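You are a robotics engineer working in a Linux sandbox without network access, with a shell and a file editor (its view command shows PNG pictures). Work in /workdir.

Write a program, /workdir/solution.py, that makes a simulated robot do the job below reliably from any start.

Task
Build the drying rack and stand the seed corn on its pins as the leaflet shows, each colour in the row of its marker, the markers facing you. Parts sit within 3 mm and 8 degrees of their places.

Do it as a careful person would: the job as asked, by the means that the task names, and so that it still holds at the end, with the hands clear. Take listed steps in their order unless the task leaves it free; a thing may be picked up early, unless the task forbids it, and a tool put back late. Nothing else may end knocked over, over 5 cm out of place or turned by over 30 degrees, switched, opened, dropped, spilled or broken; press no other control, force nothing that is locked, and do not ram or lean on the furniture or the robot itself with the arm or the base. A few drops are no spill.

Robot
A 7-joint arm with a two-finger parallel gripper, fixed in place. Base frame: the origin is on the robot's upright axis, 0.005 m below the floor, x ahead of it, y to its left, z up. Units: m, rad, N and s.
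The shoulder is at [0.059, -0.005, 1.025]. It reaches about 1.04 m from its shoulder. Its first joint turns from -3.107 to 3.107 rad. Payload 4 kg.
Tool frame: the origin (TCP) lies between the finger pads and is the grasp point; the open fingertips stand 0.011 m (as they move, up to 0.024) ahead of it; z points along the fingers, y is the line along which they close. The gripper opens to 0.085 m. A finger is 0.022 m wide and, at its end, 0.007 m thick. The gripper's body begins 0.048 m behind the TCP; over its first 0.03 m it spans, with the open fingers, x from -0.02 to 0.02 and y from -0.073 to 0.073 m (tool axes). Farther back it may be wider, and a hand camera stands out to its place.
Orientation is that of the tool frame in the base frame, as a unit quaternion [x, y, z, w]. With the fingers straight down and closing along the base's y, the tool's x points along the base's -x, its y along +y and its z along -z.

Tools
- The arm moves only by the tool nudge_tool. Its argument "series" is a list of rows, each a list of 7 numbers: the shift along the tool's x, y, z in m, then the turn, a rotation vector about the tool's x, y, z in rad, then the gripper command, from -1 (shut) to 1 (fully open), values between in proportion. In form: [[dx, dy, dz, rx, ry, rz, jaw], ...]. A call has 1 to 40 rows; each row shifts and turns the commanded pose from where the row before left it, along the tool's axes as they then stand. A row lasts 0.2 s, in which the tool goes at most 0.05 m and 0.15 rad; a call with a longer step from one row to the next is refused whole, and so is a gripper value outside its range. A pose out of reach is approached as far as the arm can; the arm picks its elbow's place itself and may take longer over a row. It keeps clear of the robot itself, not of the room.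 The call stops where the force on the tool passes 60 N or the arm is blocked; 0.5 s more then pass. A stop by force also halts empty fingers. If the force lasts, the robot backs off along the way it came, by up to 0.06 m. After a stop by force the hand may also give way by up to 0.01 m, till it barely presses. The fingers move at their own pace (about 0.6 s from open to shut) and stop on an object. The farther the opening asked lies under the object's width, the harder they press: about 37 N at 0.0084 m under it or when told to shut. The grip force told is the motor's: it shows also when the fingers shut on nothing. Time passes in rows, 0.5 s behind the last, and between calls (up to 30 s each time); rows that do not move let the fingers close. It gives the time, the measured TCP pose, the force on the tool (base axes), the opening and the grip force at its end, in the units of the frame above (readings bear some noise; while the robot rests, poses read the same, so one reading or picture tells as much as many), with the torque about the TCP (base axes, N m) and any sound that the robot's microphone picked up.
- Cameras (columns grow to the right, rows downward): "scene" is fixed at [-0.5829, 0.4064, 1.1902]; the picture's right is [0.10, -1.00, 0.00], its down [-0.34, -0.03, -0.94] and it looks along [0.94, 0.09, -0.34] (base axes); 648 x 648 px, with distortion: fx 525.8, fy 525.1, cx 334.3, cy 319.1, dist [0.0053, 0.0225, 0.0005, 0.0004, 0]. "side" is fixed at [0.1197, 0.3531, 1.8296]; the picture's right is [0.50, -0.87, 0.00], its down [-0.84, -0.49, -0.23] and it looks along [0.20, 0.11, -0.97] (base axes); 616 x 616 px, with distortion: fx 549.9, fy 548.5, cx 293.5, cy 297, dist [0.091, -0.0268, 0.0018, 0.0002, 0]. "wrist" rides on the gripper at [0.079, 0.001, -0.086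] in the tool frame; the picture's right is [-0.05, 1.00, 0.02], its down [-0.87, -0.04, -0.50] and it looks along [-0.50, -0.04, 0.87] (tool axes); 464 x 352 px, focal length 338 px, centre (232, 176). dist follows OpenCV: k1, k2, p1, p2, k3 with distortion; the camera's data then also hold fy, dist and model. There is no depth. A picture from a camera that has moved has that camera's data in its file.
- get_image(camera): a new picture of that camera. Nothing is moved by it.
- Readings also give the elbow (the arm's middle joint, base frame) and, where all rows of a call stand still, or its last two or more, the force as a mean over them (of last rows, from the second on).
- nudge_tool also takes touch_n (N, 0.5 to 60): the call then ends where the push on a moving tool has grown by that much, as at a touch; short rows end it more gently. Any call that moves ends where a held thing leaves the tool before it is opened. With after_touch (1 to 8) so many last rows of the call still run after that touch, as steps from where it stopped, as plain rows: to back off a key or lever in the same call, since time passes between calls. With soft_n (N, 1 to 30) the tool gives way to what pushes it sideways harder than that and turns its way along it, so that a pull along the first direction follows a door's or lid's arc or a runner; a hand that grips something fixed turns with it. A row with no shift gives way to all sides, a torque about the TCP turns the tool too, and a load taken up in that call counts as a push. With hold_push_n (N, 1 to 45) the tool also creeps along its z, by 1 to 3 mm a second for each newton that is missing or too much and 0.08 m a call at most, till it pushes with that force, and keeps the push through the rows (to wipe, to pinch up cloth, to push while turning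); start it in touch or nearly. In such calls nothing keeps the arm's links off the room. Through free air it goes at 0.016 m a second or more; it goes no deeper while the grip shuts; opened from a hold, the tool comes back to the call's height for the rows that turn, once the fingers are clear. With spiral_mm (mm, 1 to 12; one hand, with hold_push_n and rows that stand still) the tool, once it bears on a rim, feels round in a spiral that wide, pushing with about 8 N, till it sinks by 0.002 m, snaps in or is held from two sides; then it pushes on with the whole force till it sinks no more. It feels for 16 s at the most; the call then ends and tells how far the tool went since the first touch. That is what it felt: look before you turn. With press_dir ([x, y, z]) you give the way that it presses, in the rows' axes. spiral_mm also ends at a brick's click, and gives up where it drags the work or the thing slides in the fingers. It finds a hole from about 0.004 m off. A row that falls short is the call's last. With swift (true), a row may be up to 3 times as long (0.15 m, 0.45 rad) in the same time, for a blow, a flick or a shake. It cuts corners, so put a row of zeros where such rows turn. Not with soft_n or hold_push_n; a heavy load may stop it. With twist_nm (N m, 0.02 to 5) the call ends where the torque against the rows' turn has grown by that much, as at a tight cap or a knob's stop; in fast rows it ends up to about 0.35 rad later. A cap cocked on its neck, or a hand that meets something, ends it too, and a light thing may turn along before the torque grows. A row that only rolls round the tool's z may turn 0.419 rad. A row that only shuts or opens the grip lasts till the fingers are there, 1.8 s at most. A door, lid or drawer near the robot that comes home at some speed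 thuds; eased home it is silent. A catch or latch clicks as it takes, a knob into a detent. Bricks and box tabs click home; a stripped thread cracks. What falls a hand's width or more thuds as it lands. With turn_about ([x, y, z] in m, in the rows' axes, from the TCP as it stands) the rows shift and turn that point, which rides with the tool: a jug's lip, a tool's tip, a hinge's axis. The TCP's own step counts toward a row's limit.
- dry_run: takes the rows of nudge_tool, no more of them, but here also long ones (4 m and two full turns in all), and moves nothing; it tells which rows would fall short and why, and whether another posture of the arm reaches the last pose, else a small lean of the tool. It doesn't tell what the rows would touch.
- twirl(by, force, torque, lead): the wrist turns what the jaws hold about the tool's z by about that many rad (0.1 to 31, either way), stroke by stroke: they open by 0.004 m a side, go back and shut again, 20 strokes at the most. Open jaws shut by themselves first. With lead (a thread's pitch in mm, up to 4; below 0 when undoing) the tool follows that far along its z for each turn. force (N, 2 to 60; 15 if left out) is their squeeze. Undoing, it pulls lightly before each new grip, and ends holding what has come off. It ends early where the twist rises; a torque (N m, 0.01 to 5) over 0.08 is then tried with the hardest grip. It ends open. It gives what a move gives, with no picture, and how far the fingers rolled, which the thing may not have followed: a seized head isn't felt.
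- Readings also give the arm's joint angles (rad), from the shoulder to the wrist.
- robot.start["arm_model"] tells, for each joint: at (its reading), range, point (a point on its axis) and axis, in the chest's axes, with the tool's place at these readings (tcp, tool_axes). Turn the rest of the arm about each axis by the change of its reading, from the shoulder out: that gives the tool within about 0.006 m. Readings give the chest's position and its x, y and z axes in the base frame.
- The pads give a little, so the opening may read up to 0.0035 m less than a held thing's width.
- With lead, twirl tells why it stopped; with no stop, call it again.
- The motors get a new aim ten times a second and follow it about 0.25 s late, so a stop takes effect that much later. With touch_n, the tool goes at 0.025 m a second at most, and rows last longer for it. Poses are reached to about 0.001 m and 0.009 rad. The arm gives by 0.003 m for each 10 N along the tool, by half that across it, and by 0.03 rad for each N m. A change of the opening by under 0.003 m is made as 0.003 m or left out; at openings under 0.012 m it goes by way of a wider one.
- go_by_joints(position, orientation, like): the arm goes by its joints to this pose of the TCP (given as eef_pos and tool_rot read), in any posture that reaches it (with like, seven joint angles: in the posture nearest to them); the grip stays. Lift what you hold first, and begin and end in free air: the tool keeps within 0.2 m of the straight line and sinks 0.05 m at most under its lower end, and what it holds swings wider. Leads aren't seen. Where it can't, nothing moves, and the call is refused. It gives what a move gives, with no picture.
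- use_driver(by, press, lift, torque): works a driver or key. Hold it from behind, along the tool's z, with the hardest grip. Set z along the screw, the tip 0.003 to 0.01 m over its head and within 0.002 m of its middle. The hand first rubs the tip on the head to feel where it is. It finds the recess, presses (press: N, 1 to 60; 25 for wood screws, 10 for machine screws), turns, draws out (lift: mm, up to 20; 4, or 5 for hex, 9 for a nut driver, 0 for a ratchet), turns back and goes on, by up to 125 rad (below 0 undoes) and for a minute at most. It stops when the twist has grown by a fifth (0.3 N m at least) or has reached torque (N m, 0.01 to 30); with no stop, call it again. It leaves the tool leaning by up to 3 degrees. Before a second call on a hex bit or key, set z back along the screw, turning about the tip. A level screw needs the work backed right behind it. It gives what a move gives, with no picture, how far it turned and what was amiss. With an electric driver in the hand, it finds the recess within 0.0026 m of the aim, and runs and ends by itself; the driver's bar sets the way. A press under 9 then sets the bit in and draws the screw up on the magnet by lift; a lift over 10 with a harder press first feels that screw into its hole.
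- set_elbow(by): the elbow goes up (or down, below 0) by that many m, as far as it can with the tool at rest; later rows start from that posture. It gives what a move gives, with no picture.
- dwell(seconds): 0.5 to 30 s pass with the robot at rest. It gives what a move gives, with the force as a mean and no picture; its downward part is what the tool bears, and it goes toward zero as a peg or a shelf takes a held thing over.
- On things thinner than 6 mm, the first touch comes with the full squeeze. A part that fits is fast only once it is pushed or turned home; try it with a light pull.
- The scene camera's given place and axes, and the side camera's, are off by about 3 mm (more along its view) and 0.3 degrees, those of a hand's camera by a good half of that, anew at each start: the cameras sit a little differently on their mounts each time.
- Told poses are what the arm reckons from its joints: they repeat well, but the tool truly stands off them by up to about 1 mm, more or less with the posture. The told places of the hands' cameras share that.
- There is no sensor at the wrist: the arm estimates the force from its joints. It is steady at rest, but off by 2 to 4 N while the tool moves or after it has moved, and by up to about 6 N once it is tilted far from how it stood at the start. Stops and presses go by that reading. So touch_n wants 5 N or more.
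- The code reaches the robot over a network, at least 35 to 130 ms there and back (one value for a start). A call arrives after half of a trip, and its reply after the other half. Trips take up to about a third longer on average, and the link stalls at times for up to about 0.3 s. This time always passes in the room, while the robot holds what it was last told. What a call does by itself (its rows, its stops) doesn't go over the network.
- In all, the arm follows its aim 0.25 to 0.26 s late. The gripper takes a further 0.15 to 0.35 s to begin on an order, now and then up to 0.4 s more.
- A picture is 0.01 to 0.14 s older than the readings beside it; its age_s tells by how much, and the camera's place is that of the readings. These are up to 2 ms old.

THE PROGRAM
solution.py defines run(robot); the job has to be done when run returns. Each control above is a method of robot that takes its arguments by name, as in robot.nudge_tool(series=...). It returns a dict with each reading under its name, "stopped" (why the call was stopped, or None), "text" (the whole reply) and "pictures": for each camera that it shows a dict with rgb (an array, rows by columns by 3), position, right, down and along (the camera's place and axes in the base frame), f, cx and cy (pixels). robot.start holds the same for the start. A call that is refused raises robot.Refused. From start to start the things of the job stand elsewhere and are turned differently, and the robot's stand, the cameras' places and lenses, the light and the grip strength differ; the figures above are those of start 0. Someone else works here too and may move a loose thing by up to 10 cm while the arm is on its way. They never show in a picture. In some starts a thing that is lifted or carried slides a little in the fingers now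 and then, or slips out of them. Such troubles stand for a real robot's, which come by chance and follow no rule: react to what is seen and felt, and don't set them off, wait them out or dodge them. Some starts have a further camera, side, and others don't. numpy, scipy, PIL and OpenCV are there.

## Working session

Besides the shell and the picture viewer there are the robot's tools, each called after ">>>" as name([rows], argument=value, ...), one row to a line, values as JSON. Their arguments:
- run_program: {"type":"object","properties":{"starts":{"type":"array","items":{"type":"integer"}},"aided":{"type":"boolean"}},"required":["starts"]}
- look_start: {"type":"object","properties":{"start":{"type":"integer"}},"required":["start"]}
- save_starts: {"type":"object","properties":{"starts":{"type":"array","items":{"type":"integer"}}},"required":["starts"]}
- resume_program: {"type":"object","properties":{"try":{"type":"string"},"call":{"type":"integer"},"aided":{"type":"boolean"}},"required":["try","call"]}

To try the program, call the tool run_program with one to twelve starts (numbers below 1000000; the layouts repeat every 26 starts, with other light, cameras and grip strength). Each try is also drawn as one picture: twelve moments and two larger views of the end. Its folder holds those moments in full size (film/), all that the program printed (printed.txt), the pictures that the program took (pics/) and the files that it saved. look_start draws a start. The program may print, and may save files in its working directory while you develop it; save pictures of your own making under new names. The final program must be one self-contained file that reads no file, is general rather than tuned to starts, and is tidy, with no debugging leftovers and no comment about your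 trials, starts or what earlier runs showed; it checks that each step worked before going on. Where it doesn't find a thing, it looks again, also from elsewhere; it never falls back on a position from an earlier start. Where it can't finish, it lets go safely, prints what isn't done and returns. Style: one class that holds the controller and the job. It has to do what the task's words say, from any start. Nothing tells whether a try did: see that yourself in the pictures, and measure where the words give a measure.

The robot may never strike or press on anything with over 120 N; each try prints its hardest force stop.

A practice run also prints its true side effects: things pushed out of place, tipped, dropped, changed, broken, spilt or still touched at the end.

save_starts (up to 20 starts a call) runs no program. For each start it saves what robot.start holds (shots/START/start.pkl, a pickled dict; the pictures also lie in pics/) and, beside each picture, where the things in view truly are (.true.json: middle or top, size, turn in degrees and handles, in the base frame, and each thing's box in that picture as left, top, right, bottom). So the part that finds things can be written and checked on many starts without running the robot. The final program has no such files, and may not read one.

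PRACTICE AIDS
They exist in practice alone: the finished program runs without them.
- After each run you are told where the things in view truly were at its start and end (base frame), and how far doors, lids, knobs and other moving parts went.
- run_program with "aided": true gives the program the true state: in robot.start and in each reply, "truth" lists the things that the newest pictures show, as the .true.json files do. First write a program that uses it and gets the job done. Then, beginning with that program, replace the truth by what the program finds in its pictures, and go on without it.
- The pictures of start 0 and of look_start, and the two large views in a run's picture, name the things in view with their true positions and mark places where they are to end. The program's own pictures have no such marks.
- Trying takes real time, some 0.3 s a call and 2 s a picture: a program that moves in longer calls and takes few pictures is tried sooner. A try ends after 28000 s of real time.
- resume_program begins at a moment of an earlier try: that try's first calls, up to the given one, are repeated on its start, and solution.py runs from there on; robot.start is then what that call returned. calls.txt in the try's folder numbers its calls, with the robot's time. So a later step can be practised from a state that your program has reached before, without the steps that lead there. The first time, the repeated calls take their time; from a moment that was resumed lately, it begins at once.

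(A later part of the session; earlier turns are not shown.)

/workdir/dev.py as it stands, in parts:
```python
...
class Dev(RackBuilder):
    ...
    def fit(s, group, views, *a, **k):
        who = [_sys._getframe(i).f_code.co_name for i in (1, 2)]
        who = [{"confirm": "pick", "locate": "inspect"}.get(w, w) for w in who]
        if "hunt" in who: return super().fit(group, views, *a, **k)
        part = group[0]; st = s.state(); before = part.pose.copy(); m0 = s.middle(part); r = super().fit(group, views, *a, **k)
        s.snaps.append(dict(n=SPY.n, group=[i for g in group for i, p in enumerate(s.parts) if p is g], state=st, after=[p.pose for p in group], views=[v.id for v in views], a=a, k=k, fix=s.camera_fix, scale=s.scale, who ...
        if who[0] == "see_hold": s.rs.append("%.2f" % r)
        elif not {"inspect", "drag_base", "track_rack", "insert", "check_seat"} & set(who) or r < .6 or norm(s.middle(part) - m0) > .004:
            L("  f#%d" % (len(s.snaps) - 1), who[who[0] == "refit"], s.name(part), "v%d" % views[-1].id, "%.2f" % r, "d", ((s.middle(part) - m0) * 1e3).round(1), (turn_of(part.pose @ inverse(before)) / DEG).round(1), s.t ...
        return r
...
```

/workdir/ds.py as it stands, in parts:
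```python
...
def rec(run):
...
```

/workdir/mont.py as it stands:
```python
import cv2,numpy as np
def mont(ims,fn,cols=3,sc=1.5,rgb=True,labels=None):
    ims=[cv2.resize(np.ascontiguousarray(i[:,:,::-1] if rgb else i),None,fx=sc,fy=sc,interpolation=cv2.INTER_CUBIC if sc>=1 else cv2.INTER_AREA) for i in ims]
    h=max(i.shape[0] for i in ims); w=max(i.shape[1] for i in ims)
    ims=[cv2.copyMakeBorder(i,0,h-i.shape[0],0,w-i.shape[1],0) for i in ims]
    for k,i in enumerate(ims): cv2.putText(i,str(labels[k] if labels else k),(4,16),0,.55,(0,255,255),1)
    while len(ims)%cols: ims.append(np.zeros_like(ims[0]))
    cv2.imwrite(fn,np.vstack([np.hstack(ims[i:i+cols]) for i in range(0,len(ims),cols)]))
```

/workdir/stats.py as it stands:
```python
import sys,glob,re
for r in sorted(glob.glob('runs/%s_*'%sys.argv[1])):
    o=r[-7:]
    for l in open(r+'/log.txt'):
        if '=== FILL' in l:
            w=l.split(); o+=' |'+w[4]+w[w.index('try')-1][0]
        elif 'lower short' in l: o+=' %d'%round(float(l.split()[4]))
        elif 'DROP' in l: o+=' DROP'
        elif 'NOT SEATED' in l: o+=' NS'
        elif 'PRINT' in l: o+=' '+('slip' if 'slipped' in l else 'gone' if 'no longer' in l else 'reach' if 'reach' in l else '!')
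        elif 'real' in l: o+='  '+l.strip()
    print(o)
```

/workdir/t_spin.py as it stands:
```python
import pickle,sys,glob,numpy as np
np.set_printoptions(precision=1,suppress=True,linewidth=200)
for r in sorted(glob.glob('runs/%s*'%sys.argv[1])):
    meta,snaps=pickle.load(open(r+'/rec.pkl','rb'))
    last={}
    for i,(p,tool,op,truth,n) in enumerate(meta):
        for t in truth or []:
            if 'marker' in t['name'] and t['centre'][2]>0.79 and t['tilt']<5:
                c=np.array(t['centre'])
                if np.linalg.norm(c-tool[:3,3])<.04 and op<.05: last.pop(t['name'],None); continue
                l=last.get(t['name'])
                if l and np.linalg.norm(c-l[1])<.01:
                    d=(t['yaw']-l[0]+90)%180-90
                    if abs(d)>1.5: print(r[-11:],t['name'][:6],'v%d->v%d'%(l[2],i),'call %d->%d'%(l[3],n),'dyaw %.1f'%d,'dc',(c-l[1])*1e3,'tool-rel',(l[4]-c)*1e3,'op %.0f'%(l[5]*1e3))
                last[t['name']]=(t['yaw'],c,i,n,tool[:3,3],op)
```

>>> run_program(starts=[59,62,64,65,68,69,71,70], aided=true)

```text
start 59: the program ran to its end; ended at 2408 s after 1347 calls; force stops 0; side effects: none; picture: runs/020_start59/film.png
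truly, at the start (base frame, m): drying rack base middle [0.469, 0.342, 0.749], turned 29.0 degrees; stepped side middle [0.327, 0.652, 0.792], turned 107.0 degrees; stepped side middle [0.34, 0.611, 0.792], turned 107.0 degrees; pin rail middle [0.353, 0.569, 0.768], turned -163.0 degrees; blue name marker middle [0.528, 0.052, 0.774], turned -122.0 degrees; blue corn ear middle [0.737, 0.062, 0.795], turned -86.0 degrees; blue corn ear middle [0.815, 0.04, 0.795], turned 80.0 degrees; blue corn ear middle [0.585, 0.105, 0.795], turned 150.0 degrees; pin rail middle [0.371, 0.536, 0.768], turned -162.0 degrees; yellow name marker middle [0.646, 0.062, 0.774], turned 103.0 degrees; yellow corn ear middle [0.667, 0.229, 0.788], turned -6.0 degrees; yellow corn ear middle [0.7, -0.065, 0.788], turned 30.0 degrees; yellow corn ear middle [0.618, -0.003, 0.795], turned -17.0 degrees; pin rail middle [0.386, 0.491, 0.768], turned -160.0 degrees; red name marker middle [0.673, -0.119, 0.749], turned -151.0 degrees; red corn ear middle [0.506, 0.009, 0.788], turned 150.0 degrees
truly, at the end (base frame, m): drying rack base middle [0.46, 0.28, 0.749], turned -54.0 degrees; stepped side middle [0.381, 0.388, 0.792], turned -54.0 degrees; stepped side middle [0.539, 0.173, 0.792], turned -54.0 degrees; pin rail middle [0.506, 0.315, 0.841], turned -54.0 degrees; blue name marker middle [0.358, 0.323, 0.817], turned 126.0 degrees; blue corn ear middle [0.433, 0.221, 0.839], turned -27.0 degrees; blue corn ear middle [0.953, 0.151, 0.756], turned 32.0 degrees; blue corn ear middle [0.395, 0.273, 0.839], turned -180.0 degrees; pin rail middle [0.46, 0.28, 0.818], turned 126.0 degrees; yellow name marker middle [0.404, 0.356, 0.841], turned -53.0 degrees; yellow corn ear middle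 [0.516, 0.204, 0.863], turned 111.0 degrees; yellow corn ear middle [0.441, 0.305, 0.863], turned 85.0 degrees; yellow corn ear middle [0.479, 0.254, 0.863], turned 115.0 degrees; pin rail middle [0.414, 0.247, 0.794], turned 126.0 degrees; red name marker middle [0.45, 0.391, 0.865], turned 22.0 degrees; red corn ear middle [0.525, 0.29, 0.886], turned 144.0 degrees
Not in place: red marker, blue ear

start 62: the program ran to its end; ended at 1501 s after 870 calls; force stops 0; side effects: none; picture: runs/020_start62/film.png
truly, at the start (base frame, m): drying rack base middle [0.347, 0.513, 0.745], turned -30.0 degrees; stepped side middle [0.055, 0.759, 0.785], turned 135.0 degrees; stepped side middle [0.084, 0.73, 0.785], turned 135.0 degrees; pin rail middle [0.111, 0.688, 0.762], turned 32.0 degrees; red name marker middle [0.477, 0.102, 0.76], turned -170.0 degrees; red corn ear middle [0.727, 0.31, 0.781], turned 55.0 degrees; red corn ear middle [0.507, 0.364, 0.788], turned 31.0 degrees; red corn ear middle [0.503, 0.254, 0.788], turned 78.0 degrees; pin rail middle [0.036, 0.791, 0.755], turned 46.0 degrees; yellow name marker middle [0.446, 0.208, 0.768], turned 126.0 degrees; yellow corn ear middle [0.576, 0.457, 0.781], turned -16.0 degrees; yellow corn ear middle [0.411, 0.159, 0.781], turned 99.0 degrees; yellow corn ear middle [0.613, 0.242, 0.788], turned 31.0 degrees; pin rail middle [0.168, 0.638, 0.762], turned -134.0 degrees; blue name marker middle [0.366, 0.224, 0.76], turned 78.0 degrees; blue corn ear middle [0.677, 0.358, 0.781], turned 7.0 degrees
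truly, at the end (base frame, m): drying rack base middle [0.351, 0.514, 0.744], turned -30.0 degrees; stepped side middle [0.462, 0.451, 0.785], turned -30.0 degrees; stepped side middle [0.24, 0.577, 0.785], turned -30.0 degrees; pin rail middle [0.351, 0.515, 0.81], turned -30.0 degrees; red name marker middle [0.245, 0.511, 0.809], turned 150.0 degrees; red corn ear middle [0.403, 0.422, 0.83], turned 115.0 degrees; red corn ear middle [0.351, 0.451, 0.83], turned 166.0 degrees; red corn ear middle [0.298, 0.481, 0.83], turned 137.0 degrees; pin rail middle [0.378, 0.562, 0.832], turned -30.0 degrees; yellow name marker middle [0.272, 0.56, 0.832], turned 151.0 degrees; yellow corn ear middle [0.378, 0.5, 0.853], turned 0.0 degrees; yellow corn ear middle [0.43, 0.469, 0.853], turned -108.0 degrees; yellow corn ear middle [0.324, 0.529, 0.853], turned 90.0 degrees; pin rail middle [0.324, 0.466, 0.787], turned 150.0 degrees; blue name marker middle [0.299, 0.606, 0.855], turned -30.0 degrees; blue corn ear middle [0.457, 0.517, 0.875], turned 43.0 degrees
The rack is built and filled.

start 64: the program ran to its end; ended at 2869 s after 1720 calls; force stops 0; side effects: none; picture: runs/020_start64/film.png
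truly, at the start (base frame, m): drying rack base middle [0.389, 0.358, 0.74], turned -158.0 degrees; stepped side middle [0.186, 0.737, 0.781], turned 124.0 degrees; stepped side middle [0.21, 0.703, 0.781], turned 124.0 degrees; pin rail middle [0.233, 0.678, 0.758], turned -143.0 degrees; red name marker middle [0.573, 0.137, 0.763], turned 18.0 degrees; red corn ear middle [0.653, 0.088, 0.784], turned 99.0 degrees; red corn ear middle [0.542, 0.206, 0.784], turned 159.0 degrees; red corn ear middle [0.49, 0.099, 0.784], turned 80.0 degrees; pin rail middle [0.261, 0.638, 0.758], turned -141.0 degrees; yellow name marker middle [0.446, 0.084, 0.763], turned 78.0 degrees; yellow corn ear middle [0.579, 0.245, 0.784], turned 87.0 degrees; yellow corn ear middle [0.614, 0.068, 0.784], turned 90.0 degrees; yellow corn ear middle [0.508, 0.057, 0.784], turned -54.0 degrees; pin rail middle [0.317, 0.574, 0.756], turned -166.0 degrees; blue name marker middle [0.36, 0.152, 0.756], turned 140.0 degrees; blue corn ear middle [0.748, 0.248, 0.777], turned 165.0 degrees
truly, at the end (base frame, m): drying rack base middle [0.383, 0.383, 0.74], turned 134.0 degrees; stepped side middle [0.294, 0.477, 0.781], turned -46.0 degrees; stepped side middle [0.472, 0.289, 0.781], turned -46.0 degrees; pin rail middle [0.383, 0.383, 0.806], turned 134.0 degrees; red name marker middle [0.281, 0.411, 0.805], turned -46.0 degrees; red corn ear middle [0.364, 0.322, 0.827], turned 79.0 degrees; red corn ear middle [0.406, 0.277, 0.827], turned -115.0 degrees; red corn ear middle [0.322, 0.367, 0.827], turned 136.0 degrees; pin rail middle [0.343, 0.345, 0.783], turned 133.0 degrees; yellow name marker middle [0.319, 0.45, 0.828], turned -46.0 degrees; yellow corn ear middle [0.447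, 0.315, 0.85], turned 159.0 degrees; yellow corn ear middle [0.404, 0.36, 0.85], turned 163.0 degrees; yellow corn ear middle [0.363, 0.405, 0.85], turned 150.0 degrees; pin rail middle [0.339, 0.563, 0.743], turned -161.0 degrees; blue name marker middle [0.36, 0.152, 0.756], turned 140.0 degrees; blue corn ear middle [0.748, 0.248, 0.777], turned 165.0 degrees
Not in place: rail, blue marker, blue ear, blue ear, blue ear

start 65: the program ran to its end; ended at 1931 s after 1089 calls; force stops 0; side effects: none; picture: runs/020_start65/film.png
truly, at the start (base frame, m): drying rack base middle [0.353, 0.396, 0.757], turned -28.0 degrees; stepped side middle [0.045, 0.62, 0.797], turned 154.0 degrees; stepped side middle [0.081, 0.603, 0.797], turned 154.0 degrees; pin rail middle [0.113, 0.584, 0.775], turned -116.0 degrees; red name marker middle [0.582, 0.166, 0.78], turned 50.0 degrees; red corn ear middle [0.69, 0.201, 0.8], turned -36.0 degrees; red corn ear middle [0.48, 0.205, 0.8], turned -155.0 degrees; red corn ear middle [0.505, 0.114, 0.793], turned -136.0 degrees; pin rail middle [0.151, 0.562, 0.775], turned -117.0 degrees; yellow name marker middle [0.564, 0.066, 0.772], turned 17.0 degrees; yellow corn ear middle [0.587, 0.373, 0.793], turned 160.0 degrees; yellow corn ear middle [0.76, 0.31, 0.793], turned -112.0 degrees; yellow corn ear middle [0.744, 0.151, 0.763], turned -28.0 degrees; pin rail middle [0.194, 0.557, 0.775], turned -119.0 degrees; blue name marker middle [0.426, 0.183, 0.772], turned 69.0 degrees; blue corn ear middle [0.677, 0.268, 0.8], turned 126.0 degrees
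truly, at the end (base frame, m): drying rack base middle [0.355, 0.396, 0.757], turned -28.0 degrees; stepped side middle [0.467, 0.336, 0.797], turned -28.0 degrees; stepped side middle [0.243, 0.455, 0.797], turned -28.0 degrees; pin rail middle [0.329, 0.347, 0.799], turned 152.0 degrees; red name marker middle [0.249, 0.389, 0.821], turned -28.0 degrees; red corn ear middle [0.356, 0.333, 0.842], turned -28.0 degrees; red corn ear middle [0.409, 0.305, 0.842], turned 143.0 degrees; red corn ear middle [0.302, 0.361, 0.842], turned -68.0 degrees; pin rail middle [0.381, 0.444, 0.844], turned 152.0 degrees; yellow name marker middle [0.276, 0.438, 0.844], turned -28.0 degrees; yellow corn ear middle [0.329, 0.41, 0.864], turned -132.0 degrees; yellow corn ear middle [0.382, 0.382, 0.864], turned -60.0 degrees; yellow corn ear middle [0.435, 0.354, 0.864], turned -103.0 degrees; pin rail middle [0.355, 0.396, 0.821], turned 152.0 degrees; blue name marker middle [0.514, 0.126, 0.757], turned 40.0 degrees; blue corn ear middle [0.46, 0.402, 0.887], turned 150.0 degrees
Not in place: blue marker

start 68: the program ran to its end; ended at 2900 s after 1945 calls; force stops 0; side effects: none; picture: runs/020_start68/film.png
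truly, at the start (base frame, m): drying rack base middle [0.277, 0.505, 0.753], turned -138.0 degrees; stepped side middle [-0.038, 0.761, 0.793], turned 136.0 degrees; stepped side middle [-0.009, 0.733, 0.793], turned 136.0 degrees; pin rail middle [0.011, 0.7, 0.771], turned -131.0 degrees; blue name marker middle [0.361, 0.282, 0.768], turned 154.0 degrees; blue corn ear middle [0.589, 0.508, 0.789], turned -154.0 degrees; blue corn ear middle [0.445, 0.362, 0.797], turned 142.0 degrees; blue corn ear middle [0.364, 0.375, 0.789], turned -132.0 degrees; pin rail middle [0.051, 0.675, 0.771], turned -134.0 degrees; yellow name marker middle [0.427, 0.298, 0.776], turned 101.0 degrees; yellow corn ear middle [0.505, 0.548, 0.789], turned 0.0 degrees; yellow corn ear middle [0.408, 0.242, 0.789], turned -138.0 degrees; yellow corn ear middle [0.528, 0.301, 0.797], turned 71.0 degrees; pin rail middle [0.091, 0.651, 0.771], turned -137.0 degrees; red name marker middle [0.457, 0.171, 0.753], turned 174.0 degrees; red corn ear middle [0.62, 0.363, 0.797], turned 120.0 degrees
truly, at the end (base frame, m): drying rack base middle [0.282, 0.539, 0.753], turned 157.0 degrees; stepped side middle [0.4, 0.49, 0.793], turned -23.0 degrees; stepped side middle [0.165, 0.588, 0.793], turned -23.0 degrees; pin rail middle [0.341, 0.676, 0.753], turned 158.0 degrees; blue name marker middle [0.361, 0.282, 0.768], turned 154.0 degrees; blue corn ear middle [0.589, 0.508, 0.789], turned -154.0 degrees; blue corn ear middle [0.445, 0.362, 0.797], turned 142.0 degrees; blue corn ear middle [0.364, 0.375, 0.789], turned -132.0 degrees; pin rail middle [0.282, 0.54, 0.818], turned -23.0 degrees; yellow name marker middle [0.198, 0.574, 0.84], turned -23.0 degrees; yellow corn ear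 middle [0.365, 0.505, 0.861], turned -118.0 degrees; yellow corn ear middle [0.309, 0.528, 0.861], turned -137.0 degrees; yellow corn ear middle [0.254, 0.552, 0.861], turned 73.0 degrees; pin rail middle [0.226, 0.384, 0.753], turned -32.0 degrees; red name marker middle [0.457, 0.171, 0.753], turned 174.0 degrees; red corn ear middle [0.62, 0.363, 0.797], turned 120.0 degrees
Not in place: rail, rail, red marker, blue marker, red ear, red ear, red ear, blue ear, blue ear, blue ear

start 69: the program ran to its end; ended at 1831 s after 1075 calls; force stops 0; side effects: none; picture: runs/020_start69/film.png
truly, at the start (base frame, m): drying rack base middle [0.274, 0.485, 0.756], turned -123.0 degrees; stepped side middle [-0.092, 0.674, 0.796], turned 158.0 degrees; stepped side middle [-0.056, 0.659, 0.796], turned 158.0 degrees; pin rail middle [-0.017, 0.643, 0.774], turned -112.0 degrees; blue name marker middle [0.396, 0.271, 0.779], turned -49.0 degrees; blue corn ear middle [0.588, 0.49, 0.792], turned 125.0 degrees; blue corn ear middle [0.464, 0.333, 0.799], turned 151.0 degrees; blue corn ear middle [0.408, 0.347, 0.799], turned -89.0 degrees; pin rail middle [0.021, 0.635, 0.774], turned -112.0 degrees; yellow name marker middle [0.547, 0.162, 0.772], turned 161.0 degrees; yellow corn ear middle [0.513, 0.435, 0.799], turned 35.0 degrees; yellow corn ear middle [0.42, 0.19, 0.792], turned -45.0 degrees; yellow corn ear middle [0.527, 0.306, 0.799], turned 59.0 degrees; pin rail middle [0.056, 0.613, 0.774], turned -112.0 degrees; red name marker middle [0.447, 0.239, 0.779], turned -100.0 degrees; red corn ear middle [0.66, 0.434, 0.792], turned 170.0 degrees
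truly, at the end (base frame, m): drying rack base middle [0.27, 0.489, 0.756], turned -22.0 degrees; stepped side middle [0.385, 0.442, 0.796], turned -22.0 degrees; stepped side middle [0.154, 0.536, 0.796], turned -22.0 degrees; pin rail middle [0.27, 0.489, 0.82], turned 158.0 degrees; blue name marker middle [0.167, 0.473, 0.82], turned 158.0 degrees; blue corn ear middle [0.276, 0.427, 0.84], turned -158.0 degrees; blue corn ear middle [0.221, 0.451, 0.84], turned -149.0 degrees; blue corn ear middle [0.33, 0.405, 0.84], turned -28.0 degrees; pin rail middle [0.29, 0.538, 0.842], turned 158.0 degrees; yellow name marker middle [0.188, 0.523, 0.842], turned -22.0 degrees; yellow corn ear middle [0.242, 0.501, 0.862], turned 98.0 degrees; yellow corn ear middle [0.352, 0.455, 0.862], turned -97.0 degrees; yellow corn ear middle [0.297, 0.478, 0.862], turned 54.0 degrees; pin rail middle [0.249, 0.439, 0.798], turned 158.0 degrees; red name marker middle [0.208, 0.572, 0.864], turned 158.0 degrees; red corn ear middle [0.373, 0.504, 0.884], turned 8.0 degrees
The rack is built and filled.

start 71: the program ran to its end; ended at 1788 s after 1002 calls; force stops 0; side effects: none; picture: runs/020_start71/film.png
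truly, at the start (base frame, m): drying rack base middle [0.515, 0.283, 0.743], turned -72.0 degrees; stepped side middle [0.26, 0.613, 0.785], turned 117.0 degrees; stepped side middle [0.279, 0.576, 0.785], turned 117.0 degrees; pin rail middle [0.299, 0.537, 0.761], turned -153.0 degrees; blue name marker middle [0.451, 0.053, 0.753], turned 133.0 degrees; blue corn ear middle [0.735, 0.075, 0.788], turned -71.0 degrees; blue corn ear middle [0.724, -0.11, 0.749], turned -154.0 degrees; blue corn ear middle [0.535, 0.058, 0.788], turned 132.0 degrees; pin rail middle [0.316, 0.508, 0.761], turned -153.0 degrees; yellow name marker middle [0.564, -0.154, 0.759], turned 113.0 degrees; yellow corn ear middle [0.721, 0.19, 0.78], turned 61.0 degrees; yellow corn ear middle [0.686, 0.043, 0.788], turned -87.0 degrees; yellow corn ear middle [0.812, 0.026, 0.78], turned -150.0 degrees; pin rail middle [0.336, 0.463, 0.761], turned -153.0 degrees; red name marker middle [0.621, -0.095, 0.767], turned 35.0 degrees; red corn ear middle [0.575, -0.039, 0.788], turned -120.0 degrees
truly, at the end (base frame, m): drying rack base middle [0.512, 0.282, 0.743], turned -72.0 degrees; stepped side middle [0.473, 0.407, 0.785], turned -72.0 degrees; stepped side middle [0.552, 0.158, 0.785], turned -72.0 degrees; pin rail middle [0.512, 0.282, 0.81], turned 108.0 degrees; blue name marker middle [0.431, 0.353, 0.809], turned 108.0 degrees; blue corn ear middle [0.468, 0.236, 0.83], turned -24.0 degrees; blue corn ear middle [0.486, 0.176, 0.83], turned 62.0 degrees; blue corn ear middle [0.45, 0.294, 0.83], turned 180.0 degrees; pin rail middle [0.565, 0.3, 0.833], turned 108.0 degrees; yellow name marker middle [0.484, 0.37, 0.832], turned -72.0 degrees; yellow corn ear middle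 [0.522, 0.252, 0.854], turned 62.0 degrees; yellow corn ear middle [0.504, 0.312, 0.854], turned -87.0 degrees; yellow corn ear middle [0.541, 0.193, 0.854], turned -104.0 degrees; pin rail middle [0.459, 0.265, 0.787], turned 108.0 degrees; red name marker middle [0.537, 0.388, 0.856], turned -72.0 degrees; red corn ear middle [0.556, 0.33, 0.877], turned 75.0 degrees
The rack is built and filled.

start 70: the program ran to its end; ended at 1276 s after 775 calls; force stops 0; side effects: seed rail2 was dropped, not set down; picture: runs/020_start70/film.png
truly, at the start (base frame, m): drying rack base middle [0.361, 0.517, 0.753], turned 37.0 degrees; stepped side middle [0.165, 0.772, 0.793], turned 123.0 degrees; stepped side middle [0.187, 0.738, 0.793], turned 123.0 degrees; pin rail middle [0.215, 0.711, 0.771], turned -149.0 degrees; red name marker middle [0.589, 0.117, 0.768], turned -143.0 degrees; red corn ear middle [0.518, 0.063, 0.789], turned -80.0 degrees; red corn ear middle [0.566, 0.343, 0.796], turned -102.0 degrees; red corn ear middle [0.666, 0.204, 0.796], turned -165.0 degrees; pin rail middle [0.234, 0.679, 0.771], turned -146.0 degrees; yellow name marker middle [0.494, 0.122, 0.768], turned 75.0 degrees; yellow corn ear middle [0.623, 0.384, 0.796], turned -4.0 degrees; yellow corn ear middle [0.763, 0.28, 0.789], turned 174.0 degrees; yellow corn ear middle [0.533, 0.165, 0.796], turned 137.0 degrees; pin rail middle [0.256, 0.642, 0.771], turned -149.0 degrees; blue name marker middle [0.461, 0.233, 0.776], turned 21.0 degrees; blue corn ear middle [0.738, 0.333, 0.789], turned 45.0 degrees
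truly, at the end (base frame, m): drying rack base middle [0.385, 0.466, 0.753], turned -29.0 degrees; stepped side middle [0.495, 0.404, 0.793], turned -29.0 degrees; stepped side middle [0.275, 0.527, 0.793], turned -29.0 degrees; pin rail middle [0.359, 0.418, 0.795], turned 151.0 degrees; red name marker middle [0.281, 0.461, 0.817], turned -29.0 degrees; red corn ear middle [0.332, 0.432, 0.838], turned 56.0 degrees; red corn ear middle [0.384, 0.403, 0.838], turned 33.0 degrees; red corn ear middle [0.437, 0.374, 0.838], turned 1.0 degrees; pin rail middle [0.385, 0.466, 0.817], turned -29.0 degrees; yellow name marker middle [0.307, 0.511, 0.839], turned -29.0 degrees; yellow corn ear middle [0.41, 0.451, 0.86], turned 43.0 degrees; yellow corn ear middle [0.463, 0.423, 0.86], turned -95.0 degrees; yellow corn ear middle [0.359, 0.481, 0.86], turned 136.0 degrees; pin rail middle [0.258, 0.636, 0.761], turned -150.0 degrees; blue name marker middle [0.461, 0.233, 0.776], turned 21.0 degrees; blue corn ear middle [0.738, 0.333, 0.789], turned 45.0 degrees
Not in place: rail, blue marker, blue ear, blue ear, blue ear
```

```bash
cd /workdir; python3 stats.py 020 | sed -E 's/( \|([0-9]+[a-z]) -?[0-9]+)( \|\2 -?[0-9]+){3,}/\1 (many)/g' | cut -c1-560
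```

```text
start59 |0s 0 |1s DROP slip |1s -1 |2r -1 |3r DROP slip |3r ! |3r ! |3r 0 |4r 6 6 6 NS |4r slip |4r 2 |4r 0 |5m 1 |5m 0 |5m 2 |6m 9 |7m DROP slip |7m 0 (many) |8e 1 |9e 1 NS |5m reach |5m reach |5m reach |5m reach |10e 1 |11e 2 |12e 2 |13e 2 |14e 1 |15e 1 |16e DROP slip |16e reach |16e reach |16e reach |16e reach |16e reach !  1347 2408s real 2576 cpu 477
start62 |0s DROP slip |0s 1 |1s 1 NS |1s NS 0 |2r 0 |3r DROP slip |3r 3 1 |4r 0 |5m 3 |6m DROP slip |6m 1 |6m 1 |6m 1 |7m 2 |8e 1 |9e 2 |10e DROP slip |10e 5 |10e 2 |11e 2 |12e 2 |13e 2 |14e 0 |15e 1 |16e 1 !  870 1500s real 1668 cpu 203
start64 |0s 0 |1s DROP slip |1s 0 |2r 0 |3r 0 |4r DROP slip |4r 1 |3r 0 |4r 0 |3r 0 |4r 1 |3r 4 3 0 |4r 1 |3r 1 |4r 1 |3r 1 |4r 1 |3r 5 4 3 |4r 1 |3r 1 |4r 0 |3r 0 |4r 0 |3r 0 |4r 0 |3r 0 |4r 0 |3r 0 |4r 1 |3r 0 |4r 1 |3r 1 |4r 0 |3r 0 |4r 1 |3r 0 |4r 1 |3r 0 |4r 1 |3r 1 |4r 0 |3r 0 |4r 1 |3r 1 |6m DROP slip |6m 2 |7m 1 |11e 1 NS |6m NS 0 |12e 3 |13e 1 |14e 2 |15e 0 |16e 0 !  1720 2869s real 3020 cpu 290
start65 |0s -2 |1s DROP slip |1s -1 |2r 0 |3r 1 |4r DROP slip |4r 0 (many) |5m DROP slip |5m reach |5m reach |5m reach NS |4r |5m reach |6m 1 |7m 2 |8e 1 |9e 10 |10e 1 |11e 2 |12e 2 |13e slip |13e 2 |14e 2 |15e DROP slip |15e 2 |16e slip |16e 2 !  1089 1931s real 2112 cpu 375
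start68 |0s DROP slip |0s 0 |1s 1 |1s -1 |2r DROP slip |2r 6 6 6 NS |2r NS 6 6 6 NS |2r NS 5 5 5 NS |2r NS 5 5 5 NS |2r NS 5 5 5 NS |2r NS 6 5 6 NS |2r NS 6 6 5 NS |2r NS 6 6 5 NS |2r NS 6 6 6 NS |2r NS 6 6 6 NS |2r NS 6 6 6 NS |2r NS 5 5 5 |3r 2 NS NS |2r NS 6 6 6 NS |2r NS 6 6 6 NS |2r NS 5 6 5 NS |2r NS 6 6 6 NS |2r NS 5 5 6 NS |2r NS 6 6 6 NS |2r NS 6 6 6 NS |3r |4r 6 6 6 NS |4r NS 6 6 6 NS |4r NS 6 6 6 NS |4r NS 6 6 6 NS |4r NS 6 6 6 NS |4r NS 6 6 6 NS |4r NS 6 6 6 NS |4r NS 6 6 6 NS |4r NS 6 6 6 NS |4r NS 5 6 6 NS |4r NS 5 5 6 NS |4r NS 6 6 6 NS |4
start69 |0s DROP slip |0s 0 |1s slip |1s 0 |2r 0 |3r 0 |4r DROP slip |4r 1 |4r 0 |4r 0 |4r ! |4r ! |4r 0 |4r 1 |5m 1 |6m 2 |7m DROP slip |7m 2 |8e 1 |9e 2 |10e DROP slip |10e 1 |10e 2 |11e 2 NS |6m 0 |6m 2 |12e 2 |13e 1 |14e 1 |15e 2 |16e 2 !  1075 1831s real 1972 cpu 254
start70 |0s DROP slip |0s -2 |1s 0 |1s 0 |2r DROP slip |2r slip |2r 1 |3r 3 2 |4r reach |4r reach |4r reach |4r reach |4r reach |6m 1 |7m DROP slip |7m 0 |7m 0 |7m 2 |11e 2 |12e 2 |13e 1 |14e 2 |15e 2 |16e 2 !  775 1276s real 1418 cpu 177
start71 |0s -1 |1s DROP slip |1s 0 |1s 1 NS |1s NS 3 NS |1s NS 1 |2r 0 |3r DROP slip |3r 0 |4r 10 |4r -1 |4r -1 |5m 2 |6m DROP slip |6m 1 |7m 2 |8e DROP slip |8e 0 |9e 1 |10e 0 |10e 1 |10e 2 |11e 1 |12e 1 |13e 1 NS |5m NS 1 |14e 1 |15e 2 |16e 0 |16e 1 !  1002 1788s real 1971 cpu 246
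```

```bash
cd /workdir && export OMP_NUM_THREADS=1; grep -A900 -m1 "=== FILL 1 side try 2" runs/020_start68/log.txt | grep -E "FILL|pick |PRINT|DROP|lower|seat |hold" | cut -c1-150 | sed -n 1,24p; python3 t_spin.py 020 | cut -c1-150
```

```text
208 344s === FILL 1 side try 2 s#18
216 352s pick s#19 side [249.9 569.0 766.9 | yaw -124.44 tilt 90.73] sure 0.87 cost 5.1 gap 4/40 lean 41/50 strain 0.0/0.1 [ 54. -20.  81.]
227 375s   hold f#697 v72 foot [ 0.7  0.2 -0.2] rot 0.7 TRUE[-0.2  0.2 -1.6] t1 -> TRUE[-0.   0.3 -1.8] t1
233 384s   lower short -0.9 xy [-0.6 -0.8] F [0.3, -1.2, 0.8] 
244 401s   seat side ok [0.2 -0.4 -1.0 | yaw 0.22 tilt 0.18] f#699 v74 0.89
244 401s   seat side ok [0.2 0.4 -0.2 | yaw -0.05 tilt 0.21] f#700 v74 0.87
244 401s === FILL 2 rail try 1 s#20
252 411s pick s#21 rail [11.0 700.1 751.4 | yaw 48.73 tilt 0.04] sure 0.89 cost 0.6 gap 6/18 lean 10/10 strain 0.0/0.0 [-3.  0. 28.]
265 433s DROP 2 rail 1 3 [-5.0 713.4 862.5 | yaw 48.75 tilt 51.49]
265 433s PRINT Trying again: the rail slipped out of the fingers.
277 449s   seat side ok [0.2 -0.4 -1.1 | yaw 0.34 tilt 0.23] f#712 v83 0.90
277 449s   seat side ok [0.4 0.3 0.2 | yaw 0.02 tilt 0.19] f#713 v83 0.87
277 449s === FILL 2 rail try 2 s#22
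285 458s pick s#23 rail [3.8 703.9 751.5 | yaw 48.38 tilt 0.03] sure 0.70 cost 0.3 gap 8/18 lean 10/10 strain 0.0/0.0 [-3.  0. 28.]
296 477s   hold f#723 v88 foot [0. 0. 0.] rot 0.0 TRUE[-1.7 10.6 10.3] t90 -> TRUE[-1.7 10.6 10.3] t90
299 482s   lower short 5.8 xy [-0.9  0.9] F [-0.8, -0.1, 1.8] JAM
301 485s   lower short 5.8 xy [-0.2  0.2] F [-1.7, -0.4, 0.8] JAM
303 488s   lower short 5.9 xy [ 0.3 -0.2] F [-1.7, -0.4, 0.3] JAM
311 500s   f#725 check_seat rail v90 0.74 d [-0.2  0.4  5.2] [ 0.   0.6 -0.1] TRUE[10.7  0.2  8.4] t90
311 500s   seat rail NOT SEATED [-0.5 0.2 5.2 | yaw -0.06 tilt 0.60] f#725 v90 0.74
311 500s === FILL 2 rail try 3 s#24
318 507s   seat rail NOT SEATED [-1.2 -0.5 5.8 | yaw -0.12 tilt 1.40] f#736 v93 0.69
324 514s pick s#25 rail [261.6 492.7 781.5 | yaw -22.81 tilt 1.07] sure 0.72 cost 0.0 gap 24/18 lean 1/0 strain 0.0/0.0 [-0.  0. 26.]
335 530s   hold f#750 v98 foot [0. 0. 0.] rot 0.0 TRUE[ 1.1 10.8  8.9] t91 -> TRUE[ 1.1 10.8  8.9] t91
020_start59 red na v241->v242 call 865->874 dyaw 75.0 dc [-1.  1.  0.] tool-rel [  73.9 -102.3   78.4] op 30
020_start64 yellow v356->v357 call 1496->1505 dyaw 12.0 dc [0. 0. 0.] tool-rel [ 43.3 -43.8  76.8] op 30
020_start71 red na v216->v217 call 833->842 dyaw 16.0 dc [0. 0. 0.] tool-rel [  -0.2 -197.9   50.9] op 29
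```

```bash
cd /workdir && grep -A40 -m1 "marker NOT SEATED" runs/020_start59/log.txt | grep -E "marker|FILL|PRINT" | cut -c1-150 | sed -n 1,12p; echo; grep -A60 -m1 "marker NOT SEATED" runs/020_start69/log.txt | grep -E "yellow marker|FILL|PRINT" | cut -c1-170 | sed -n 1,9p; echo;  grep -A60 -m1 "DROP 5" runs/020_start65/log.txt | grep -E "blue marker|FILL|PRINT|hunt" | cut -c1-170 | sed -n 1,9p; grep -A200 -m1 "DROP 4" runs/020_start64/log.txt | grep -E "pick |hunt|DROP" | cut -c1-150 | sed -n 1,5p
```

```text
876 1598s   seat red marker NOT SEATED [-0.5 1.0 1.6 | yaw -5.55 tilt 0.52] f#1942 v243 0.26
876 1598s   f#1943 refit yellow marker v242 0.86 d [ 0.3 -0.2  0.1] [-0.  -0.2 -0.1] TRUE[-0.1 -0.2  1. ] t0
876 1598s   seat yellow marker ok [-0.4 0.3 1.8 | yaw 0.99 tilt 1.00] f#1943 v243 0.86
876 1598s   f#1944 refit blue marker v242 0.85 d [ 0.4 -0.2  0.5] [ 0.1 -0.2  0.2] TRUE[-1.2  0.1  0.4] t0
876 1598s   seat blue marker ok [-0.5 -0.3 0.8 | yaw -0.41 tilt 1.64] f#1944 v243 0.85
876 1598s === FILL 5 red marker try 4 s#68
884 1608s   f#1947 refit red marker v244 0.18 d [-0.4 -0.4  1.9] [ 0.4 -1.7 -6.7] TRUE[-0.4  0.9  2.4] t0
890 1615s   f#1950 refit red marker v244 0.22 d [ 0.5 -3.3  1.1] [-0.5  1.2  1.8] 
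890 1615s   f#1951 refit red marker v245 0.12 d [-0.3 -1.2  0.5] [-0.4  0.1  3.5] 
890 1615s   f#1952 refit red marker v245 0.13 d [-1.   0.6 -0.4] [-0.6  1.   4.9] 
890 1615s   f#1953 refit red marker v246 0.22 d [ 7.7 -1.7 -0.8] [ 1.4 -3.   6.4] 
890 1615s   f#1954 refit red marker v245 0.11 d [-1.7  0.3  1.1] [-0.4 -0.1 -4.5] 

855 1475s   seat yellow marker NOT SEATED [-1.3 0.4 8.5 | yaw -1.43 tilt 4.02] f#1029 v229 0.44
855 1475s === FILL 6 yellow marker try 2 s#61
862 1482s   f#1035 refit yellow marker v230 0.50 d [0.5 0.2 5.4] [-1.3 -1.5 -0.8] TRUE[ 0.3 10.4  1.8] t30
868 1491s   f#1036 refit yellow marker v230 0.33 d [2.5 2.2 0.8] [-3.2  0.8 14.2] 
868 1491s   f#1037 refit yellow marker v234 0.24 d [-2.   3.7 -2.1] [-0.6  0.2 -2.9] 
868 1491s   f#1038 refit yellow marker v230 0.32 d [4.4 5.5 5.3] [-0.9  0.5 -0.5] 
868 1491s   f#1039 refit yellow marker v233 0.35 d [2.4 1.2 5.4] [ 1.6 -0.6  4.3] 
868 1491s   f#1040 refit yellow marker v230 0.25 d [1.6 0.8 5.9] [-0.7  0.5  2. ] 
868 1491s   f#1041 refit yellow marker v231 0.00 d [-0.3  7.1  2.9] [ 1.4 -0.6 -2.7] 

391 705s DROP 5 blue marker 1 17 [426.2 184.2 887.4 | yaw 68.65 tilt 0.21]
391 705s PRINT Trying again: the blue marker slipped out of the fingers.
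399 714s   f#966 refit blue marker v108 0.00 d [ 0.   0.1 -0. ] [ 0.  0. -0.] 
399 714s   f#967 refit blue marker v108 0.00 d [ 0.   0.1 -0. ] [ 0.  0. -0.] 
405 721s   f#968 refit blue marker v106 0.41 d [-3.5 -7.7 -7.4] [2.5 0.6 1.4] TRUE[  7.2   1.9 -12.5] t156
405 721s   f#969 refit blue marker v106 0.43 d [1.  0.  0.4] [ 2.6 -2.6  7.5] TRUE[ 6.6  0.8 -4.7] t156
405 721s   f#970 refit blue marker v107 0.33 d [-0.6 -0.2  0.4] [  3.3  -0.4 -22.3] TRUE[13.7  8.9  3.3] t156
405 721s   f#971 refit blue marker v107 0.27 d [ 3.7 -4.3 -1. ] [-1.   0.5  4.6] TRUE[-7.1 -1.3  1.9] t156
405 721s   f#972 refit blue marker v106 0.28 d [-1.5 -1.6  8.4] [ -0.9  -1.7 -19.6] TRUE[-0.5 -1.  20.2] t156
304 488s DROP 4 rail 1 3 [312.4 595.0 848.4 | yaw 14.20 tilt 56.72]
318 508s hunt s#24 rail wood 1 v90-95 ['0.81L'] 
329 530s pick s#26 rail [384.3 383.1 786.4 | yaw -46.37 tilt 0.27] sure 0.76 cost 0.0 gap 29/9 lean 0/0 strain 0.0/0.0 [ 0.  0. 26.]
355 574s pick s#28 rail [623.2 325.7 731.3 | yaw -46.32 tilt 0.02] sure 0.84 cost 0.0 gap 9/29 lean 0/0 strain 0.0/0.0 [ 0.  0. 26.]
384 624s pick s#30 rail [383.9 383.8 787.3 | yaw -46.40 tilt 0.24] sure 0.81 cost 0.0 gap 29/9 lean 0/0 strain 0.0/0.0 [ 0.  0. 26.]
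```

```bash
cd /workdir && sed -i 's/if "hunt" in who: return/if "hunt" in who or "rate" in who: return/' dev.py; grep -A900 -m1 "marker NOT SEATED" runs/020_start59/log.txt | grep -E "red marker v[0-9]+ 0\.[6-9]|FILL|PRINT|hunt|pick " | cut -c1-150 | sed -n 1,8p; echo; grep -B14 -m1 "marker NOT SEATED" runs/020_start69/log.txt | grep -E "pick |lower|>>" | cut -c1-170;  grep -B40 -m1 "marker NOT SEATED" runs/020_start69/log.txt | grep -E "pick " | cut -c1-170 | tail -1; echo; grep -A1500 -m1 "DROP 5" runs/020_start65/log.txt | grep -E "FILL|PRINT|hunt" | cut -c1-170 | sed -n 1,7p; export OMP_NUM_THREADS=1; python3 - <<'E'
from ds import *
ims=[]
for r,I in (('59',(244,246)),('69',(227,230)),('65',(106,)),('64',(90,))):
    b,V,S=rec('runs/020_start'+r); ims+=[V[i].raw for i in I]
mont(ims,'v/a.png',3,1,labels=[59,59,69,69,65,64])
E
```

```text
876 1598s === FILL 5 red marker try 4 s#68
890 1615s   f#2042 refit red marker v245 0.85 d [ 0.6 -0.2  0.6] [ 0.7  0.  30.7] TRUE[-0.   0.5 -0.5] t0
890 1615s   f#2043 refit red marker v244 0.86 d [ 0.4 -0.1  0.2] [ 0.8 -0.  15.5] TRUE[-0.1  0.6 -0.8] t0
890 1615s   f#2044 refit red marker v245 0.85 d [ 0.6 -0.2  0.6] [0.7 0.2 0.7] TRUE[-0.   0.4 -0.4] t0
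890 1615s   f#2045 refit red marker v245 0.85 d [ 0.6 -0.2  0.7] [  0.7   0.2 -14.2] TRUE[-0.   0.4 -0.4] t0
890 1615s   f#2046 refit red marker v245 0.85 d [ 0.6 -0.2  0.6] [  0.6   0.3 -29.2] TRUE[-0.   0.4 -0.4] t0
890 1615s hunt s#69 marker red 1 v244-249 [] MISSING
890 1615s   f#2057 refit red marker v245 0.85 d [ 0.6 -0.2  0.6] [ 0.8  0.1 30.6] TRUE[-0.   0.5 -0.5] t0

832 1436s pick s#60 yellow ear [512.7 433.9 755.7 | yaw -23.87 tilt 0.00] sure 0.92 cost 0.0 gap 28/10 lean 0/0 strain 0.0/0.0 [ 0.  0. 55.]
847 1465s   lower short 2.0 xy [0.4 0.3] F [-0.8, 1.0, 0.9] 
832 1436s pick s#60 yellow ear [512.7 433.9 755.7 | yaw -23.87 tilt 0.00] sure 0.92 cost 0.0 gap 28/10 lean 0/0 strain 0.0/0.0 [ 0.  0. 55.]

391 705s PRINT Trying again: the blue marker slipped out of the fingers.
405 721s hunt s#35 marker blue 1 v106-111 [] MISSING
405 721s hunt s#36 marker blue 1 v106-111 [] MISSING
443 774s hunt s#37 marker blue 1 v112-129 [] MISSING
443 774s hunt s#38 marker blue 1 v112-129 [] MISSING
448 798s === FILL 5 blue marker try 2 s#39
486 843s hunt s#40 marker blue 1 v132-149 [] MISSING
```

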